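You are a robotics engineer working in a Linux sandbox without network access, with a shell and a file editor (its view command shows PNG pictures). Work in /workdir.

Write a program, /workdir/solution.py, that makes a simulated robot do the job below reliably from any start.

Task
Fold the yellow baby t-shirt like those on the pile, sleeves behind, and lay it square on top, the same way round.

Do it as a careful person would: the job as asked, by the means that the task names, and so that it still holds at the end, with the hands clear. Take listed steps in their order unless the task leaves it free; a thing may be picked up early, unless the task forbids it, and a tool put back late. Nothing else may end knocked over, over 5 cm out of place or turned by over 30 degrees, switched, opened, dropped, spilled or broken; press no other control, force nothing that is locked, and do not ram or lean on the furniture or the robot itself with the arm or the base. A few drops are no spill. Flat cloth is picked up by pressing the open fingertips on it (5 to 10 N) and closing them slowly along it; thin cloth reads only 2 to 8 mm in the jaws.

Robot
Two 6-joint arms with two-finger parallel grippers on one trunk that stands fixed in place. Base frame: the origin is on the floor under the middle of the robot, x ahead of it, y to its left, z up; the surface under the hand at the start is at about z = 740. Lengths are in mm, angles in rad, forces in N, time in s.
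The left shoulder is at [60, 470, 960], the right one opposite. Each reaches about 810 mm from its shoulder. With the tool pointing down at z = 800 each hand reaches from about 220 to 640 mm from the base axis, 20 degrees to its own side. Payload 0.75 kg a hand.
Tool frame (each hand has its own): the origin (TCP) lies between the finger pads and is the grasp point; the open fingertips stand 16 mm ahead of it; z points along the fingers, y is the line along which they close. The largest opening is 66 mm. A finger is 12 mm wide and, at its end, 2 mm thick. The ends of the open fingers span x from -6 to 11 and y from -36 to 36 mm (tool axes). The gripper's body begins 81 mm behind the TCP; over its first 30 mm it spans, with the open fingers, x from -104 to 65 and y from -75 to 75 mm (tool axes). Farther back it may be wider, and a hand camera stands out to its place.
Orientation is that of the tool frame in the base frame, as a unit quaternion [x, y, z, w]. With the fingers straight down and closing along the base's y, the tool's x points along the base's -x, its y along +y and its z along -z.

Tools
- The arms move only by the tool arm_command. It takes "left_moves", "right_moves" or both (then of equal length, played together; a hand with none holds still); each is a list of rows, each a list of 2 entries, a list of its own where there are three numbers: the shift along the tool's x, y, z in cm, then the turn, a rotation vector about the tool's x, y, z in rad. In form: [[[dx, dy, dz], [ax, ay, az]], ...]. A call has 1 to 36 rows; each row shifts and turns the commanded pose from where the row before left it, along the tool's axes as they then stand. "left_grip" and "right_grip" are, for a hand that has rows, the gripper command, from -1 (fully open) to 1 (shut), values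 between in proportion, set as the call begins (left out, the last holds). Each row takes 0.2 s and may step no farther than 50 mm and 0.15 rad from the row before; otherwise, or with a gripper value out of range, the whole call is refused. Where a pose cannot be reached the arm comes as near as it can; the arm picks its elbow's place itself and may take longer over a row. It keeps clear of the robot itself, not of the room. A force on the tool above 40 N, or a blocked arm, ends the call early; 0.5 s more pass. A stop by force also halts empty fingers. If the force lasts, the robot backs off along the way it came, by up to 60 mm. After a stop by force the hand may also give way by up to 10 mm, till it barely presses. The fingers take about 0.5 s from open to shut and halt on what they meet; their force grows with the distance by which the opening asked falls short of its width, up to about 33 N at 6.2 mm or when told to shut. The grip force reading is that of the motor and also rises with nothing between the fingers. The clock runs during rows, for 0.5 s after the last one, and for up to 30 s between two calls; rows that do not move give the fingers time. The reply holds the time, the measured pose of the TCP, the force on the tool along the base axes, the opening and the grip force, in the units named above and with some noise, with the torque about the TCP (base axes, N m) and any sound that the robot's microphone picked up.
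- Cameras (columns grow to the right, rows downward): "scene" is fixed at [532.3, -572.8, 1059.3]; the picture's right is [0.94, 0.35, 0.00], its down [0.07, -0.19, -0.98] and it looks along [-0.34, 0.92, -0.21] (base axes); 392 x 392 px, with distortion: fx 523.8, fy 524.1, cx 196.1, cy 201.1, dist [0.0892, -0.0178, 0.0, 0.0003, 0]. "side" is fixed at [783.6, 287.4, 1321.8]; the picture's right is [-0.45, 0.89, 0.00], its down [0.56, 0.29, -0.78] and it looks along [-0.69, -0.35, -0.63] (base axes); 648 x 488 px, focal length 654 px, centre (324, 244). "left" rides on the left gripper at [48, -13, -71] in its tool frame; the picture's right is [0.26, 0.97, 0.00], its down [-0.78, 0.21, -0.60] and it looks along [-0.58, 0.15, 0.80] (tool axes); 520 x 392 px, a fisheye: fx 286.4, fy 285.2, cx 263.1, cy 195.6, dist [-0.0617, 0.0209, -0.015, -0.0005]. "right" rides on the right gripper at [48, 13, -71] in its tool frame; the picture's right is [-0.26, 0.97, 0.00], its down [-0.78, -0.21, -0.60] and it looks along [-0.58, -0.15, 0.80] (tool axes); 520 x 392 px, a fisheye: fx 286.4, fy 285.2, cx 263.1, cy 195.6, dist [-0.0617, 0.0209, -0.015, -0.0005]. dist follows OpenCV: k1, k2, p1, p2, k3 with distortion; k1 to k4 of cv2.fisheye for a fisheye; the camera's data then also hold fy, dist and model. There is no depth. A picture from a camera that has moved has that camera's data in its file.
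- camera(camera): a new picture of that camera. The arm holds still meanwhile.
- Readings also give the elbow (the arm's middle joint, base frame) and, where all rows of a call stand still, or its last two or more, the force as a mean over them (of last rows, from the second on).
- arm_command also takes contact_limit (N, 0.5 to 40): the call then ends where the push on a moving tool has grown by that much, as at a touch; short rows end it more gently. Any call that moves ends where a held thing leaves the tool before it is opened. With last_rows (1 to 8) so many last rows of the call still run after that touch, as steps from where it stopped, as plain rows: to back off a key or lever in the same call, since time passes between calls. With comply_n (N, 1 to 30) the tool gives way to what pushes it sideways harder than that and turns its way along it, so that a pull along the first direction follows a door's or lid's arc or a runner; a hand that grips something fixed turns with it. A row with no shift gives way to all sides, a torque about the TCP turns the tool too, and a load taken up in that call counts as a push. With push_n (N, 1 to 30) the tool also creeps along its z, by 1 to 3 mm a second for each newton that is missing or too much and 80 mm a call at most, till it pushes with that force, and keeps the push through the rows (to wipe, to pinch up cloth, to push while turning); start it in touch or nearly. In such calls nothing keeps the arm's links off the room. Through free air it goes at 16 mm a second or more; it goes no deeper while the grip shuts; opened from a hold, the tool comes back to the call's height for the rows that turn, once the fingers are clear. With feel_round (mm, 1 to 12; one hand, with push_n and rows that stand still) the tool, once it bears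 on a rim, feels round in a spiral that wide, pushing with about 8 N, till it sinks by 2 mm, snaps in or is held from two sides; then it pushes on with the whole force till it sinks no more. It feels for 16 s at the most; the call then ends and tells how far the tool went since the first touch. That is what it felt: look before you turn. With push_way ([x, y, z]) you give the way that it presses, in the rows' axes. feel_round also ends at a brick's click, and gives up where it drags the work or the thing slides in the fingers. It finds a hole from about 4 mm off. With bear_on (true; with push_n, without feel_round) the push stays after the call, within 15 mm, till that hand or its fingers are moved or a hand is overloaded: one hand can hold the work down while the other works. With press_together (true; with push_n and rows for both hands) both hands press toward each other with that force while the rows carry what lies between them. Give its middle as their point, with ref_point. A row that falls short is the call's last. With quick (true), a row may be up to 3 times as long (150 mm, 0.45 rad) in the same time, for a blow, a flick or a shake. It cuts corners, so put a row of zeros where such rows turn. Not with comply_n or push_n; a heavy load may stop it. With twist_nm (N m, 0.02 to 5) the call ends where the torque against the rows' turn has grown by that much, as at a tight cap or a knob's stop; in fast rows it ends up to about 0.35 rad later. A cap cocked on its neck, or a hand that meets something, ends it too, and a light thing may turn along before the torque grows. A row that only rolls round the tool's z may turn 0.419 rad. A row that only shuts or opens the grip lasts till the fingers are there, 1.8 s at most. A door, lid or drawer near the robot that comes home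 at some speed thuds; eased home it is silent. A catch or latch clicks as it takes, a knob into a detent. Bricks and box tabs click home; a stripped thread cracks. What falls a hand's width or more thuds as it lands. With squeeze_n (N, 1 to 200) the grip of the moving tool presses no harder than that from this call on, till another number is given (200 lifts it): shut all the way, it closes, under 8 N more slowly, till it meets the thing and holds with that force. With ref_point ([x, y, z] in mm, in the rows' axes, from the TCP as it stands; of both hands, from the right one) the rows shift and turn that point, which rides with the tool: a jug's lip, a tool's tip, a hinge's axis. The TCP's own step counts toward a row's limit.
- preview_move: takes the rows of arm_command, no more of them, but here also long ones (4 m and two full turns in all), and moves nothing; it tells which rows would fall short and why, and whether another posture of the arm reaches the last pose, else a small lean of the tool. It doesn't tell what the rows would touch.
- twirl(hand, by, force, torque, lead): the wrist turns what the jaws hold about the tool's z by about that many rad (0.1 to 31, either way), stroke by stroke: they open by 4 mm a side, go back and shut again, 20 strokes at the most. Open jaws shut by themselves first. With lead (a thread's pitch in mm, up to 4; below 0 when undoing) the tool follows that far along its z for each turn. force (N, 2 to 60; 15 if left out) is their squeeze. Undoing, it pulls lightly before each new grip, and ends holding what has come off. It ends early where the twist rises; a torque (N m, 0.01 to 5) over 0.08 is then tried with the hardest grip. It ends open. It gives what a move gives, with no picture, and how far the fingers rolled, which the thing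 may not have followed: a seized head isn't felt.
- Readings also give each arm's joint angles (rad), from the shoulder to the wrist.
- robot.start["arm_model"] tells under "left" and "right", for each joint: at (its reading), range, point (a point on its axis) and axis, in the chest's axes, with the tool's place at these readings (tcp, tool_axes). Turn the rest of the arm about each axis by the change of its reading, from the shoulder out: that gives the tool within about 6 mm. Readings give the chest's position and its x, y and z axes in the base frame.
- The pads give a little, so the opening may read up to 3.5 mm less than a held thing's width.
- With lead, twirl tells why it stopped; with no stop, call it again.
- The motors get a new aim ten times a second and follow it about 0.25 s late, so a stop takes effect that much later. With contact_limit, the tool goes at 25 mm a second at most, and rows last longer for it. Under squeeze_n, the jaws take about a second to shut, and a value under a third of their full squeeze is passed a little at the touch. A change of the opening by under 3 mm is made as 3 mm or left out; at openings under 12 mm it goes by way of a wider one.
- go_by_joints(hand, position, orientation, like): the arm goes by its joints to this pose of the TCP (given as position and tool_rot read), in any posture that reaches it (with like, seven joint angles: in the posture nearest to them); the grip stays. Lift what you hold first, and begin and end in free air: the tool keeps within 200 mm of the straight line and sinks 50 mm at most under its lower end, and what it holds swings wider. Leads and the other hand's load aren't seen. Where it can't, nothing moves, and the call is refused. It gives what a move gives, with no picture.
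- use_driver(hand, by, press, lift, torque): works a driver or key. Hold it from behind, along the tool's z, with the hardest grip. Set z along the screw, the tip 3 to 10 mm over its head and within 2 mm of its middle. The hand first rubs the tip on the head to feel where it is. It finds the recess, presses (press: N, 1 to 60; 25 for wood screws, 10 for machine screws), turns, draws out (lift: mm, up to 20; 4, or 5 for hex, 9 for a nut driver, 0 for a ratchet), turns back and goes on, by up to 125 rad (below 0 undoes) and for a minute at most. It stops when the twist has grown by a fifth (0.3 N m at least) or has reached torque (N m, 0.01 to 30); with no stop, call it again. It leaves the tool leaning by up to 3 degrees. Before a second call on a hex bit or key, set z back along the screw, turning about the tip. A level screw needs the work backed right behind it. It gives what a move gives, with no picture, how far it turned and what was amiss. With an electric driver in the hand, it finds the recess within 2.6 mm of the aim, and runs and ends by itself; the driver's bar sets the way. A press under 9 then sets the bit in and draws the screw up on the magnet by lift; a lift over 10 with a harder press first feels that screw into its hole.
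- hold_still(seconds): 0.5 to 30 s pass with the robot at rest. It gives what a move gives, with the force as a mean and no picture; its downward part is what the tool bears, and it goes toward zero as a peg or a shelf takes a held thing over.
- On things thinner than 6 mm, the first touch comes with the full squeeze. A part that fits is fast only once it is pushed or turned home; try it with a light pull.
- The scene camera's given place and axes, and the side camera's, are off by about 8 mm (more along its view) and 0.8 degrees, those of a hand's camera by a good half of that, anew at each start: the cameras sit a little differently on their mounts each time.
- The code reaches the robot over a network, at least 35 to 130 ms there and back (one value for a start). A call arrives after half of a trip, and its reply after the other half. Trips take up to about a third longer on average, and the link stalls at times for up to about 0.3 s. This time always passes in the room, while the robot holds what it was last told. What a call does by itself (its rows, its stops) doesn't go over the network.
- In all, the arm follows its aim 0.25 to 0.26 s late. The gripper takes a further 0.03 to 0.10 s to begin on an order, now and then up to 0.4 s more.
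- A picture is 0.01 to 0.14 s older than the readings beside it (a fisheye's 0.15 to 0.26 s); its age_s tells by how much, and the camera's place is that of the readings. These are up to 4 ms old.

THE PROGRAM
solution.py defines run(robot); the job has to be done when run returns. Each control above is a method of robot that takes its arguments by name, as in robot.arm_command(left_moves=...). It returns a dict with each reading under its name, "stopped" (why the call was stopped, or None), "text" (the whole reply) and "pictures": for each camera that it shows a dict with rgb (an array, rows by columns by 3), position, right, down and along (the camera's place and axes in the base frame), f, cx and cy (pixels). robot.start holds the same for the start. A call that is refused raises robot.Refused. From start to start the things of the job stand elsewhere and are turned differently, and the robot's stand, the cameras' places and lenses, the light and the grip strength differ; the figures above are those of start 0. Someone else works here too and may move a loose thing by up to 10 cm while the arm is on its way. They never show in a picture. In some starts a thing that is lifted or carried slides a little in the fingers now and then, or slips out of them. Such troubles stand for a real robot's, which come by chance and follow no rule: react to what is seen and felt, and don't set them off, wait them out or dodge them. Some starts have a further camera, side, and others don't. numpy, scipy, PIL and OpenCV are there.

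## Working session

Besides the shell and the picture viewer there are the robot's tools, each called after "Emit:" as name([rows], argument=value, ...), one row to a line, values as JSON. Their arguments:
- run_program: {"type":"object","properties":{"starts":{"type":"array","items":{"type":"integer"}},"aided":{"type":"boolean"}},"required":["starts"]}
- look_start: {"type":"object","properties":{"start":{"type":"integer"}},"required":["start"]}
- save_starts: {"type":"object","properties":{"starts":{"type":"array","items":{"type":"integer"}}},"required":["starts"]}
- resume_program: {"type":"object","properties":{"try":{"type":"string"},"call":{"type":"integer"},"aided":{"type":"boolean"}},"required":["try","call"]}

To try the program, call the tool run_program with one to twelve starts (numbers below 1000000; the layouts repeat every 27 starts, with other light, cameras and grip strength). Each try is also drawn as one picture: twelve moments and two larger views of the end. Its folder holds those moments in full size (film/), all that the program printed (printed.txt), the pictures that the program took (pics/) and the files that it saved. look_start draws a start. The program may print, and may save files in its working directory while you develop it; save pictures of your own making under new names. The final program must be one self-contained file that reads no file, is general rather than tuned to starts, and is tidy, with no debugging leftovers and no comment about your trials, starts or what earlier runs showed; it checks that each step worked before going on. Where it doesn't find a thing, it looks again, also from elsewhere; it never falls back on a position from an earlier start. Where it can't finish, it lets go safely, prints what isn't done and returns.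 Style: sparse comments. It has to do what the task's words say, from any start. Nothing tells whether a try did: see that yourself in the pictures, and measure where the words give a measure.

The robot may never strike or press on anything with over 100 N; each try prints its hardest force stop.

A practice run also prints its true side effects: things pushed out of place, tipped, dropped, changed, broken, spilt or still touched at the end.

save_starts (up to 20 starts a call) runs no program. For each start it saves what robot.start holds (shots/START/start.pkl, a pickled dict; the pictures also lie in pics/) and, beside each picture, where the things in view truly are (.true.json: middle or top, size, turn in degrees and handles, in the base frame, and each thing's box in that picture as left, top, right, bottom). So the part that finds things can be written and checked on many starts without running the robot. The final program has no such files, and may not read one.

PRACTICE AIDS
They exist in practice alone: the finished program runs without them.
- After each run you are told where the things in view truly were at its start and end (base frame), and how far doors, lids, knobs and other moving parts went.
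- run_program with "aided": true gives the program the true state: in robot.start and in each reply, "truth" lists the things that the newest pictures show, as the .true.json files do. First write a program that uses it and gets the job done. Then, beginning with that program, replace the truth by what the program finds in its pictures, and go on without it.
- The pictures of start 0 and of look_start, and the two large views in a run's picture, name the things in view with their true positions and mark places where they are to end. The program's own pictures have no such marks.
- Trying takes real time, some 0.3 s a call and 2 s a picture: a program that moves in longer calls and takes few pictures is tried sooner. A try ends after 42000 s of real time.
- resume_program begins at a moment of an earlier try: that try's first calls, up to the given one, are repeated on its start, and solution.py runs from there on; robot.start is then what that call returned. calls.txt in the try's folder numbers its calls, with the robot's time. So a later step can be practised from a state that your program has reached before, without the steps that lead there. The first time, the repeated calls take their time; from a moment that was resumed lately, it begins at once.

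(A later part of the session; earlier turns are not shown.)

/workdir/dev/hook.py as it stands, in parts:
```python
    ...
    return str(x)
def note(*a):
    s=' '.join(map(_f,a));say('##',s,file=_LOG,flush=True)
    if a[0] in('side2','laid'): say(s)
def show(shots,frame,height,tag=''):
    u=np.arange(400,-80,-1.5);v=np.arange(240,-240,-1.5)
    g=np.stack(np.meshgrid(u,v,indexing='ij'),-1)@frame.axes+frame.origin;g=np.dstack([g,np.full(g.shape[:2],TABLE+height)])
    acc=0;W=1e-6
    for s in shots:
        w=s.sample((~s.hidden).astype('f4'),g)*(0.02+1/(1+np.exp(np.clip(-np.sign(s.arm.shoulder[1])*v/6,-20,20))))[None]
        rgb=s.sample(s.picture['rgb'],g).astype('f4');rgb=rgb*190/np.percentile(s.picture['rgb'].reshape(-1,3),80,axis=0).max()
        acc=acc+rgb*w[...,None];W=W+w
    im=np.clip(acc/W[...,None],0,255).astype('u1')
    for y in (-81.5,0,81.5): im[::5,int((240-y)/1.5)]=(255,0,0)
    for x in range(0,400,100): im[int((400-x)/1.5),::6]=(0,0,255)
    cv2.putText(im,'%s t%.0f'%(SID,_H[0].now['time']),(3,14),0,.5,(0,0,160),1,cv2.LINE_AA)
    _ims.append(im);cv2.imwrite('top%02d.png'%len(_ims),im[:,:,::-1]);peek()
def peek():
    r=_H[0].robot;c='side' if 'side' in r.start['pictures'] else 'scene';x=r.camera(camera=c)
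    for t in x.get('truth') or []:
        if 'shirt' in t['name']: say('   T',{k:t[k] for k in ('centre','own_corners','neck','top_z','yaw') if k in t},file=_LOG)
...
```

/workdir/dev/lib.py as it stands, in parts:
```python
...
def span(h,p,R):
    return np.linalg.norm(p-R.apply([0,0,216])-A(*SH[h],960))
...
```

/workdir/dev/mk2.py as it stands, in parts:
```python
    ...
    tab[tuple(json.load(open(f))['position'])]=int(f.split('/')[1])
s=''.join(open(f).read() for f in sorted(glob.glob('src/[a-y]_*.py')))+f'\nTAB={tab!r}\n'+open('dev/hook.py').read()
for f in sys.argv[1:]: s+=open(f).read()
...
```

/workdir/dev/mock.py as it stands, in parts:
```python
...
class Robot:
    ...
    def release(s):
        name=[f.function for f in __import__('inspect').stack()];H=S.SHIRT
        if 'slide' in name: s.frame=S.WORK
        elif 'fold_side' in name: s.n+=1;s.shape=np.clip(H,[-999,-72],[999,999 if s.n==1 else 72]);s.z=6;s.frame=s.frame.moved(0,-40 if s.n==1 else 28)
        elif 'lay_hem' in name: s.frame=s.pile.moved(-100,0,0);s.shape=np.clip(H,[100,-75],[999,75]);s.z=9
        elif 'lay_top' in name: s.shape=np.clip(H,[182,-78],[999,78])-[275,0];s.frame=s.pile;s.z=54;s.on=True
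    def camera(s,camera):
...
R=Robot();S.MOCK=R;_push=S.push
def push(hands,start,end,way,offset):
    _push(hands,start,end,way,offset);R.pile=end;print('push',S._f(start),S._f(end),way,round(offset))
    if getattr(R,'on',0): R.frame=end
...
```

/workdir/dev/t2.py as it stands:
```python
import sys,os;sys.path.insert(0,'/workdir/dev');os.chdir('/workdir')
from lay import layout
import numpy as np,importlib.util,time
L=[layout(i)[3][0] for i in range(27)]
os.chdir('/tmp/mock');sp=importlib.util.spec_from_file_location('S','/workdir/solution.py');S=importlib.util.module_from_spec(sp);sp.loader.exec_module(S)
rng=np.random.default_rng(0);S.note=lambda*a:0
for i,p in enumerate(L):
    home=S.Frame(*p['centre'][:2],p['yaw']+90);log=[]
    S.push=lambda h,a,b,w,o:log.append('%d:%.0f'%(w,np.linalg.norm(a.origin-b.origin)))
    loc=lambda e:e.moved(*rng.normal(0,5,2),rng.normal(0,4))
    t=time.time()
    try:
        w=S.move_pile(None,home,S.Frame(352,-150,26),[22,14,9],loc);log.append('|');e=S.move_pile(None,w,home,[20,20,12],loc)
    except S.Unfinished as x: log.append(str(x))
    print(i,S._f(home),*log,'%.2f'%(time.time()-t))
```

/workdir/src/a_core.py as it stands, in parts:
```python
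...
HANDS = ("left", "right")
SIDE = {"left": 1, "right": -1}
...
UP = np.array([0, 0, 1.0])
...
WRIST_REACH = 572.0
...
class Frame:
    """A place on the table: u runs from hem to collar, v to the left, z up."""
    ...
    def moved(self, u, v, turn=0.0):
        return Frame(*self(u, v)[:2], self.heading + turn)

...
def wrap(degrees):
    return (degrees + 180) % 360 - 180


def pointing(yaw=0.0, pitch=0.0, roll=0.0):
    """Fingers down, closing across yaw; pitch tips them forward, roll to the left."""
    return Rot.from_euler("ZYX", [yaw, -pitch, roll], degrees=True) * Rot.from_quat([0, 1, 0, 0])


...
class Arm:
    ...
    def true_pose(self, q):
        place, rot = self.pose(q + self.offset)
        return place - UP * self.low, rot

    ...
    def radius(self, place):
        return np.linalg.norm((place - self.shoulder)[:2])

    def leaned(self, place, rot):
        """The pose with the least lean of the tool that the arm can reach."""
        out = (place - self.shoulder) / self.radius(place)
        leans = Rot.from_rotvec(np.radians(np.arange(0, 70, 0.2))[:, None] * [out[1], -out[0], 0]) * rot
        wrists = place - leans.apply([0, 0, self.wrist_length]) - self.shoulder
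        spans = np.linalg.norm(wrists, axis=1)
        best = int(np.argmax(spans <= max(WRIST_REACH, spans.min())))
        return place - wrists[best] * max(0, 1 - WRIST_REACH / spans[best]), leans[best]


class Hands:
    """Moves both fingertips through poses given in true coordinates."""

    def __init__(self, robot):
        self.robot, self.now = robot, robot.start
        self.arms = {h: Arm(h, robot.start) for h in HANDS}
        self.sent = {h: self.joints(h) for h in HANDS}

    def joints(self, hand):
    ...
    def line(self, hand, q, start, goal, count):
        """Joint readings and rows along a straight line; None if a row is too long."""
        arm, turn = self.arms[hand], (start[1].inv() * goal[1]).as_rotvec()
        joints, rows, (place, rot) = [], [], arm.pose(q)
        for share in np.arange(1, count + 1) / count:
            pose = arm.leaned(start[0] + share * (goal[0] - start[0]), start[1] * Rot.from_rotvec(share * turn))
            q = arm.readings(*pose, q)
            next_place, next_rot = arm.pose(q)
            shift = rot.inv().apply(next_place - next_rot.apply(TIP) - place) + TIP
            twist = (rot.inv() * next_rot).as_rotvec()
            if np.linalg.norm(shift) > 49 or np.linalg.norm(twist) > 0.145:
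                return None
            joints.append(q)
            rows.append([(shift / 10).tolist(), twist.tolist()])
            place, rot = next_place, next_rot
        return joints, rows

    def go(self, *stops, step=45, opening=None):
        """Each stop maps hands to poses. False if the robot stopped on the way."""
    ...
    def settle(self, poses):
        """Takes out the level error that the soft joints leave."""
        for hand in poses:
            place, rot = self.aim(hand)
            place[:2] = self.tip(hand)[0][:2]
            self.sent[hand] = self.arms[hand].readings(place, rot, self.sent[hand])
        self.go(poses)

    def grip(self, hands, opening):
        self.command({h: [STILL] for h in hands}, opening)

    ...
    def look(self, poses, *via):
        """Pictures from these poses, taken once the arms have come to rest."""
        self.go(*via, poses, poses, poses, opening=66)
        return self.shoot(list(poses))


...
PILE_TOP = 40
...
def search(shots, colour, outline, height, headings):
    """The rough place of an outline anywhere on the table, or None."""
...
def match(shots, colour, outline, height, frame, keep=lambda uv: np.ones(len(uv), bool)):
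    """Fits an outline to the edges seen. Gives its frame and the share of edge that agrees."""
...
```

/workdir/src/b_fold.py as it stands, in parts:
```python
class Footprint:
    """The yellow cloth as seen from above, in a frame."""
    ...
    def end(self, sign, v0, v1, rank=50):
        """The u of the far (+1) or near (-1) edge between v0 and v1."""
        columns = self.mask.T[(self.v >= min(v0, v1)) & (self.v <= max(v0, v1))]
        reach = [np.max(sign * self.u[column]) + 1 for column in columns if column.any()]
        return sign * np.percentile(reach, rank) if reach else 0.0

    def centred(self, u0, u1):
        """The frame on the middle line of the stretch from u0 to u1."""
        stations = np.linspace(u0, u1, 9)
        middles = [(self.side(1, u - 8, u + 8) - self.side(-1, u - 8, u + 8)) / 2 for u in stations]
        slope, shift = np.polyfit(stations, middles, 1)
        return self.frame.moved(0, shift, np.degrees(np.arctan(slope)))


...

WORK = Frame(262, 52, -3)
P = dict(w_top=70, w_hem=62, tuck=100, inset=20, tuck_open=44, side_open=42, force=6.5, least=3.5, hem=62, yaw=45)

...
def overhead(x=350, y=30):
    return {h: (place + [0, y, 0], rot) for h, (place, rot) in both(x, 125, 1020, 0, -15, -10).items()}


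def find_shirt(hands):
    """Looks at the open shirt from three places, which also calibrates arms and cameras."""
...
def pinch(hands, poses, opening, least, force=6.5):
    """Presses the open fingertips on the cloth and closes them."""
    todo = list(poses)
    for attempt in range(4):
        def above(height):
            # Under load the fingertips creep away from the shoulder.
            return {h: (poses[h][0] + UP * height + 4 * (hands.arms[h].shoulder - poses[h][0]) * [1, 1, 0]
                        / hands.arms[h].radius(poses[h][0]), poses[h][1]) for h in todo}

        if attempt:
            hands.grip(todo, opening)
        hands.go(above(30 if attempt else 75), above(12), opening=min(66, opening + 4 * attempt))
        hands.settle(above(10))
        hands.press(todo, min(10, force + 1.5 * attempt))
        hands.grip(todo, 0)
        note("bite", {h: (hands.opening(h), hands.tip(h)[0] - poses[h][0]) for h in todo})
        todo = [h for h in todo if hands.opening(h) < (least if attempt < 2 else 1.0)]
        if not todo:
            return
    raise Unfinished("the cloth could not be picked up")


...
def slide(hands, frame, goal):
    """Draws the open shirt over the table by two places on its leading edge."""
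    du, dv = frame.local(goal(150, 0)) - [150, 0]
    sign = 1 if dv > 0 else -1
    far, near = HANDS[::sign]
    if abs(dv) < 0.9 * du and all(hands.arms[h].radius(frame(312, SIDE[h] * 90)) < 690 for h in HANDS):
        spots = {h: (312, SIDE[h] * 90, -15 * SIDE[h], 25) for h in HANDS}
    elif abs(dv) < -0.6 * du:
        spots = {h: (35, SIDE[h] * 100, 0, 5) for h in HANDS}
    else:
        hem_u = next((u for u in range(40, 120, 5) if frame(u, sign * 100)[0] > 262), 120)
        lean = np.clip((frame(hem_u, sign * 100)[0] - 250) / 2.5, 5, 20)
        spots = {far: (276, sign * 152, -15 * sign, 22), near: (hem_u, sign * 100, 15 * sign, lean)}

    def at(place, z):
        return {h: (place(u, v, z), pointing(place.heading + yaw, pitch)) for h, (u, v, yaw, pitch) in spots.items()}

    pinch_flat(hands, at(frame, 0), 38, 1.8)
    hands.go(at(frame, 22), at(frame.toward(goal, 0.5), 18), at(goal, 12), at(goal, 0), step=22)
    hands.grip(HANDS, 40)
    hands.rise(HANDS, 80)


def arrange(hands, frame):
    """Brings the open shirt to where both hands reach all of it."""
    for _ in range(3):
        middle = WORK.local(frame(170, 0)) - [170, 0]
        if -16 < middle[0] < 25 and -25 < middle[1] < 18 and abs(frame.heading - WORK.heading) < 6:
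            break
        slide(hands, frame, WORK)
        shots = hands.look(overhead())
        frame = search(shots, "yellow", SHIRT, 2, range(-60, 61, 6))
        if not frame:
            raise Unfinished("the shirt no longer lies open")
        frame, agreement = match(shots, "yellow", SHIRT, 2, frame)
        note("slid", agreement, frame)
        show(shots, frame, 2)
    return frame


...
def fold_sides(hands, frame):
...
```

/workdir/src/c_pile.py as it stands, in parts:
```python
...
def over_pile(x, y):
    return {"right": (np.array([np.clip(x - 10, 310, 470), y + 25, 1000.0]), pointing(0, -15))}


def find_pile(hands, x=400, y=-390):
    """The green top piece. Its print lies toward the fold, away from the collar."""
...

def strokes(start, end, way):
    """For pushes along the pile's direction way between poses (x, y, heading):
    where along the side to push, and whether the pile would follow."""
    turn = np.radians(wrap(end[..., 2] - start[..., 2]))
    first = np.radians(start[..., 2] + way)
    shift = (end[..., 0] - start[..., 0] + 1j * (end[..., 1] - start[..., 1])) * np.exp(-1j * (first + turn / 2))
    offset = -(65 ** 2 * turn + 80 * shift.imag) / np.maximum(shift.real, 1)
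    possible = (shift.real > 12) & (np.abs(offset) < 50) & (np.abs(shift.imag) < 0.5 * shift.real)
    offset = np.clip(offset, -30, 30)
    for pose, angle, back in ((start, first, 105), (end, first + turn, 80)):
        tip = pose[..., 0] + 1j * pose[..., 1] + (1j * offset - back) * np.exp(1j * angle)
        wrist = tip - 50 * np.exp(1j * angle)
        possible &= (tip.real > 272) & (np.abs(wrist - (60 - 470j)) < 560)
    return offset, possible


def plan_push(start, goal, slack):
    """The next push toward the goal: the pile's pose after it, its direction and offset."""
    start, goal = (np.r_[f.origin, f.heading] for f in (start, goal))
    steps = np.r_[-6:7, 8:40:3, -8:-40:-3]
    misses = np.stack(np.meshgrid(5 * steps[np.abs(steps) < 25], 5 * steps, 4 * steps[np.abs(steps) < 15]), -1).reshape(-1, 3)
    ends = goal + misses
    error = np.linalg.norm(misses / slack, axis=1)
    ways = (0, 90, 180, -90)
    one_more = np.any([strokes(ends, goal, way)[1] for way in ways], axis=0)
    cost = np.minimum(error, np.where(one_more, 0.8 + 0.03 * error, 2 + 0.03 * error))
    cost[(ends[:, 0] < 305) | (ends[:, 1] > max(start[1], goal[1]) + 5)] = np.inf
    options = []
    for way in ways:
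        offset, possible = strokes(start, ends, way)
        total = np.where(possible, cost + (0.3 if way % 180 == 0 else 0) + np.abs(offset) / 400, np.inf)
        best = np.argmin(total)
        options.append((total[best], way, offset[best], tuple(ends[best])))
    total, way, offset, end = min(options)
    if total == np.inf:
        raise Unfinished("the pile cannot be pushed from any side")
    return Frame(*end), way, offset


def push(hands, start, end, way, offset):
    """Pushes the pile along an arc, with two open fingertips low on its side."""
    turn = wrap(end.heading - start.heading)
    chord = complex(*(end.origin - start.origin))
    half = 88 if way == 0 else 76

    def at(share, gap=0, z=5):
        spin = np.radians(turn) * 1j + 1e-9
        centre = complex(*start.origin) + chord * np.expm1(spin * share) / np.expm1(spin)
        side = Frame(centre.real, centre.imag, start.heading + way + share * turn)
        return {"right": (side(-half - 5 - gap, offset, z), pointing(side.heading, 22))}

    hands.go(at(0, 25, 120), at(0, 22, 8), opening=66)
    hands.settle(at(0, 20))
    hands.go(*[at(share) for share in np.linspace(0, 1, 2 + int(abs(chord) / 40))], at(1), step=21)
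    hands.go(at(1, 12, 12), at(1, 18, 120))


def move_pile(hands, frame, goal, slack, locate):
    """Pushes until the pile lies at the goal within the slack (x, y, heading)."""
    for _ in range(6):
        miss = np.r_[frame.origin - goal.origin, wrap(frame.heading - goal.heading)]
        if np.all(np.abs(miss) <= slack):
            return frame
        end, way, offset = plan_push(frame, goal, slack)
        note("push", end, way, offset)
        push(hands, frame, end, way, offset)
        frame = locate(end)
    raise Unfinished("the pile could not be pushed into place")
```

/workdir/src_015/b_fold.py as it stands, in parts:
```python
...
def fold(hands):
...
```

```bash
cd /workdir; cp src/d_lay.py dev/old_d_lay.py; python3 - <<'E'
s=open('src/a_core.py').read()
a=s.index('    def leaned(');b=s.index('class Hands')
s=s[:a]+'''    def span(self, place, rot):
        return np.linalg.norm(place - rot.apply([0, 0, self.wrist_length]) - self.shoulder, axis=-1)

    def leaned(self, place, rot, reach=WRIST_REACH):
        """The pose with the least lean of the tool that the arm can reach."""
        out = (place - self.shoulder) / self.radius(place)
        leans = Rot.from_rotvec(np.radians(np.arange(0, 75, 0.2))[:, None] * [out[1], -out[0], 0]) * rot
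        spans = self.span(place, leans)
        best = int(np.argmax(spans <= max(reach, spans.min())))
        wrist = place - leans[best].apply([0, 0, self.wrist_length]) - self.shoulder
        return place - wrist * max(0, 1 - reach / spans[best]), leans[best]

    def pitched(self, place, rot):
        """The same with both fingertips kept level, as far as that helps."""
        leans = rot * Rot.from_rotvec(np.radians(np.arange(0, 22.0))[:, None] * [0, -1, 0])
        spans = self.span(place + 12 * UP, leans)
        return place, leans[int(np.argmax(spans <= max(WRIST_REACH, spans.min())))]


'''+s[b:]
s=s.replace('''        joints, rows, (place, rot) = [], [], arm.pose(q)
''','''        joints, rows, (place, rot) = [], [], arm.pose(q)
        excess = max(0, arm.span(*arm.true_pose(q)) - WRIST_REACH)
''')
s=s.replace('''            pose = arm.leaned(start[0] + share * (goal[0] - start[0]), start[1] * Rot.from_rotvec(share * turn))
''','''            pose = arm.leaned(start[0] + share * (goal[0] - start[0]), start[1] * Rot.from_rotvec(share * turn),
                              WRIST_REACH + excess * (1 - share))
''')
open('src/a_core.py','w').write(s)

s=open('src/b_fold.py').read()
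s=s.replace("WORK = Frame(262, 52, -3)","WORK = Frame(270, 62, -4)")
s=s.replace("P = dict(w_top=70, w_hem=62, tuck=100, inset=20, tuck_open=44, side_open=42, force=6.5, least=3.5, hem=62, yaw=45)",
"P = dict(w_top=72, w_hem=72, side_open=44, force=7.5, least=3.7, g=38, pitch=35, mid=-4, mid_open=44, land=95, stop=-79, drop=16)")
s=s.replace('''    todo = list(poses)
    for attempt''','''    todo, poses = list(poses), {h: hands.arms[h].pitched(*poses[h]) for h in poses}
    for attempt''')
s=s.replace('''        if attempt:
            hands.grip(todo, opening)
''','''        if attempt:
            hands.go(above(6), above(6), opening=opening)
''')
s=s.replace('''        spots = {far: (276, sign * 152, -15 * sign, 22), near: (hem_u, sign * 100, 15 * sign, lean)}
''','''        spots = {far: (276, sign * 152, -15 * sign, 22), near: (hem_u, sign * 100, 15 * sign, lean)}
        # The pinch itself draws the hem toward that side.
        goal = goal.moved(0, -24 * sign, 4 * sign)
''')
s=s.replace("if -16 < middle[0] < 25 and -25 < middle[1] < 18 and abs(frame.heading - WORK.heading) < 6:","if -14 < middle[0] < 22 and -20 < middle[1] < 16 and abs(frame.heading - WORK.heading) < 6:")
open('src/b_fold.py','w').write(s)

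s=open('src/c_pile.py').read()
a=s.index('def strokes');b=s.index('def plan_push')
s=s[:a]+'''def bends(start, end, way):
    """A pushed pile goes where its side faces, so it is steered along two arcs between poses (x, y, heading).
    Gives the chord, and the angles to it at the start, the middle and the end."""
    chord = end[..., 0] - start[..., 0] + 1j * (end[..., 1] - start[..., 1])
    first, last = (np.radians(wrap(pose[..., 2] + way - np.degrees(np.angle(chord)))) for pose in (start, end))
    return chord, first, -(first + last) / 2, last


def strokes(start, end, way):
    """Where along the side to push, how sharply the pile has to turn, and whether it can be done."""
    chord, first, middle, last = bends(start, end, way)
    curves = 2 * np.array([middle - first, last - middle]) / np.maximum(np.abs(chord), 1)
    offset, sharpest = np.clip(-65 ** 2 * curves.mean(0), -22, 22), np.abs(curves).max(0)
    possible = (np.abs(chord) > 14) & (np.maximum(abs(first), abs(last)) < 0.9) & (sharpest < 0.009)
    possible &= np.abs(curves[0] - curves[1]) < 0.013
    for pose, back in ((start, 105), (end, 80)):
        ahead = np.exp(1j * np.radians(pose[..., 2] + way))
        tip = pose[..., 0] + 1j * pose[..., 1] + (1j * offset - back) * ahead
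        possible &= (tip.real > 268) & (np.abs(tip - 50 * ahead - (60 - 470j)) < 560)
    return offset, sharpest, possible


'''+s[b:]
s=s.replace("strokes(ends, goal, way)[1]","strokes(ends, goal, way)[2]")
s=s.replace('''        offset, possible = strokes(start, ends, way)
        total = np.where(possible, cost + (0.3 if way % 180 == 0 else 0) + np.abs(offset) / 400, np.inf)''','''        offset, sharpest, possible = strokes(start, ends, way)
        total = np.where(possible, cost + (0.3 if way % 180 == 0 else 0) + 3000 * sharpest ** 2, np.inf)''')
s=s.replace("np.where(one_more, 0.8 + 0.03 * error, 2 + 0.03 * error)","np.where(one_more, 1, 2) + 0.03 * error")
a=s.index('def push(');b=s.index('def move_pile')
s=s[:a]+'''def push(hands, start, end, way, offset):
    """Pushes the pile with two open fingertips low on its side."""
    chord, *angles = bends(*(np.r_[f.origin, f.heading] for f in (start, end)), way)
    count = 2 * int(abs(chord) / 42) + 2
    angles = np.interp(np.linspace(0, 2, count + 1), [0, 1, 2], angles)
    track = np.r_[0, np.cumsum(np.exp(0.5j * (angles[1:] + angles[:-1])))]
    track = complex(*start.origin) + track * chord / track[-1]

    def at(i, gap=0, z=5):
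        side = Frame(track[i].real, track[i].imag, np.degrees(np.angle(chord) + angles[i]))
        return {"right": (side(-(93 if way == 0 else 81) - gap, offset, z), pointing(side.heading, 22))}

    hands.go(at(0, 25, 120), at(0, 22, 8), opening=66)
    hands.settle(at(0, 20))
    hands.go(*map(at, range(count + 1)), at(-1), step=25)
    hands.go(at(-1, 12, 12), at(-1, 18, 120))


'''+s[b:]
open('src/c_pile.py','w').write(s)

s=open('dev/hook.py').read()
s=s.replace("_ims.append(im);cv2.imwrite('top%02d.png'%len(_ims),im[:,:,::-1]);peek()","_ims.append(im);cv2.imwrite('top%02d_%s.png'%(len(_ims),_last[0]),im[:,:,::-1]);peek()")
s=s.replace("def note(*a):\n","_last=['']\ndef note(*a):\n    _last[0]=a[0]\n")
open('dev/hook.py','w').write(s)
s=open('dev/mock.py').read()
s=s.replace("elif 'lay_top' in name","elif 'lay_on_pile' in name")
open('dev/mock.py','w').write(s)
E
cat > src/d_lay.py <<'E'


# ---------------------------------------------------------------- laying it on the pile

def lay_on_pile(hands, strip, pile):
    """Lifts the strip by its middle, so that it hangs in half, and lays it down toward the pile's fold."""
    middle = (strip.end(-1, -40, 40) + strip.end(1, -60, 60, 92)) / 2 + P["mid"]
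    left, right = (strip.side(SIDE[h], middle - 30, middle + 30) for h in HANDS)
    start = strip.frame.moved(middle, (left - right) / 2)

    def at(frame, u=0, z=0, out=0):
        return {h: (frame(u, SIDE[h] * (P["g"] + out), z),
                    pointing(frame.heading - 90 * SIDE[h], P["pitch"] + 3 * SIDE[h])) for h in HANDS}

    pinch(hands, at(start, z=6), P["mid_open"], 4.5, 7.5)
    high = PILE_TOP + 185
    hands.go(at(start, 0, 80), at(start, 0, high), step=20)
    peek()
    hands.go(at(pile, P["land"], high), step=20)
    peek()
    hands.go(at(pile, P["land"], PILE_TOP + 160), at(pile, P["stop"] + 35, PILE_TOP + 42),
             at(pile, P["stop"], PILE_TOP + P["drop"]), step=18)
    peek()
    hands.grip(HANDS, 33)
    hands.go(at(pile, P["stop"] - 10, PILE_TOP + 90, 15), at(pile, P["stop"], PILE_TOP + 150, 70))


def report(hands, pile):
    hands.go({"left": overhead(350, 130)["left"]})
    shots = hands.look(over_pile(*pile.origin))
    cloth = Footprint(shots, pile, PILE_TOP + 14)
    note("laid", cloth.end(-1, -55, 55, 80), cloth.end(1, -60, 60, 85),
         [[cloth.side(s, u - 12, u + 12) for u in (-55, 0, 50)] for s in (1, -1)])
    show(shots, pile.moved(-160, 0), PILE_TOP + 14)
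    return cloth


def job(hands):
    strip = fold_sides(hands, arrange(hands, find_shirt(hands)))
    hands.go({"left": overhead(350, 130)["left"]})
    home = find_pile(hands)
    edge = strip.frame(110, -strip.side(-1, 20, 200, 90))
    pile = move_pile(hands, home, Frame(352, edge[1] - 120, 5), [35, 18, 20], lambda end: find_pile(hands, *end.origin))
    shots = hands.look(overhead())
    strip = Footprint(shots, Footprint(shots, strip.frame, 9).centred(40, 300), 9)
    note("strip", strip.frame)
    show(shots, strip.frame, 9)
    lay_on_pile(hands, strip, pile)
    outline = report(hands, pile).outline

    def locate(guess):
        shots = hands.look(over_pile(*guess.origin))
        rough = search(shots, "yellow", outline, PILE_TOP + 14, guess.heading + np.arange(-30, 31, 6))
        frame, agreement = match(shots, "yellow", outline, PILE_TOP + 14, rough or guess)
        note("stack", agreement, frame)
        show(shots, frame.moved(-160, 0), PILE_TOP + 14)
        return frame

    move_pile(hands, pile, home, [22, 22, 13], locate)
E
sed -i 's/S.Frame(352,-150,26),\[22,14,9\]/S.Frame(352,-140,5),[35,18,20]/; s/\[20,20,12\]/[22,22,13]/; s/log.append(.%d:%.0f.%(w,np.linalg.norm(a.origin-b.origin)))/log.append("%d:%s"%(w,S._f(b)))/' dev/t2.py
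python3 dev/mk2.py dev/f2.py; python3 dev/t2.py;  for i in 14 2; do timeout 250 python3 dev/mock.py $i 2>&1 | tail -9; done
```

```text
0 <339 -351 36.0> 90:<337 -140 1.0> | -90:<344 -351 36.0> 0.03
1 <438 -334 -5.0> 90:<362 -140 9.0> | -90:<408 -234 39.0> -90:<433 -334 -5.0> 0.04
2 <337 -366 29.0> 90:<352 -140 5.0> | -90:<337 -366 29.0> 0.02
3 <326 -397 10.0> 90:<352 -140 5.0> | -90:<326 -397 10.0> 0.02
4 <477 -348 18.0> 90:<352 -140 5.0> | -90:<477 -348 18.0> 0.02
5 <443 -514 24.0> 90:<352 -140 5.0> | -90:<443 -514 24.0> 0.02
6 <422 -416 -4.0> 90:<352 -140 5.0> | -90:<422 -416 -4.0> 0.03
7 <324 -273 -24.0> 90:<352 -140 5.0> | -90:<329 -288 -16.0> 0.02
8 <449 -419 -16.0> 90:<352 -140 5.0> | -90:<449 -419 -16.0> 0.03
9 <401 -439 -32.0> 90:<352 -140 5.0> | -90:<386 -524 12.0> 90:<391 -434 -24.0> 0.04
10 <438 -453 11.0> 90:<352 -140 5.0> | -90:<413 -383 35.0> -90:<433 -453 11.0> 0.04
11 <405 -369 -7.0> 90:<352 -140 5.0> | -90:<405 -369 -7.0> 0.03
12 <463 -338 -2.0> 90:<362 -135 13.0> | -90:<458 -343 2.0> 0.03
13 <467 -398 -10.0> 90:<357 -140 5.0> | -90:<467 -398 -10.0> 0.03
14 <456 -505 -29.0> 90:<352 -140 5.0> | -90:<456 -505 -29.0> 0.03
15 <381 -260 -19.0> 90:<372 -135 9.0> | -90:<376 -330 5.0> 90:<381 -260 -19.0> 0.04
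16 <421 -414 -21.0> 90:<352 -140 5.0> | -90:<421 -414 -13.0> 0.03
17 <390 -401 39.0> 90:<352 -140 5.0> | -90:<390 -401 39.0> 0.03
18 <462 -306 24.0> 90:<357 -140 5.0> | -90:<462 -306 36.0> 0.02
19 <460 -364 -19.0> 90:<372 -135 17.0> | -90:<460 -364 -15.0> 0.03
20 <518 -491 3.0> 90:<352 -140 5.0> | -90:<478 -406 47.0> -90:<523 -491 3.0> 0.04
21 <386 -266 41.0> 90:<347 -140 5.0> | -90:<386 -266 41.0> 0.03
22 <322 -308 15.0> 90:<342 -140 1.0> | -90:<327 -308 15.0> 0.03
23 <417 -300 18.0> 90:<352 -140 5.0> | -90:<412 -295 26.0> 0.03
24 <344 -444 -6.0> 90:<352 -140 5.0> | -90:<344 -444 -6.0> 0.03
25 <324 -404 -10.0> 90:<352 -140 5.0> | -90:<394 -289 34.0> -90:<439 -444 -10.0> 180:<324 -404 -10.0> 0.05
26 <470 -391 20.0> 90:<352 -140 5.0> | -90:<470 -391 20.0> 0.03
14 None
side2 <268 51 -4.0> [142 142 146 146 146]
push <457 -503 -28.9> <352 -150 5.0> 90 -7
laid -93 85 [[79 79 79] [79 79 79]]
push <351 -149 5.1> <457 -503 -28.9> -90 7
time 118.4
worst 0.06390353733598006
2 None
side2 <268 50 -4.0> [142 142 146 146 144]
push <337 -365 29.2> <347 -151 5.0> 90 8
laid -93 85 [[79 79 79] [79 79 79]]
push <346 -150 5.1> <337 -365 29.2> -90 -8
time 112.99999999999999
worst 0.06355105481393392
```

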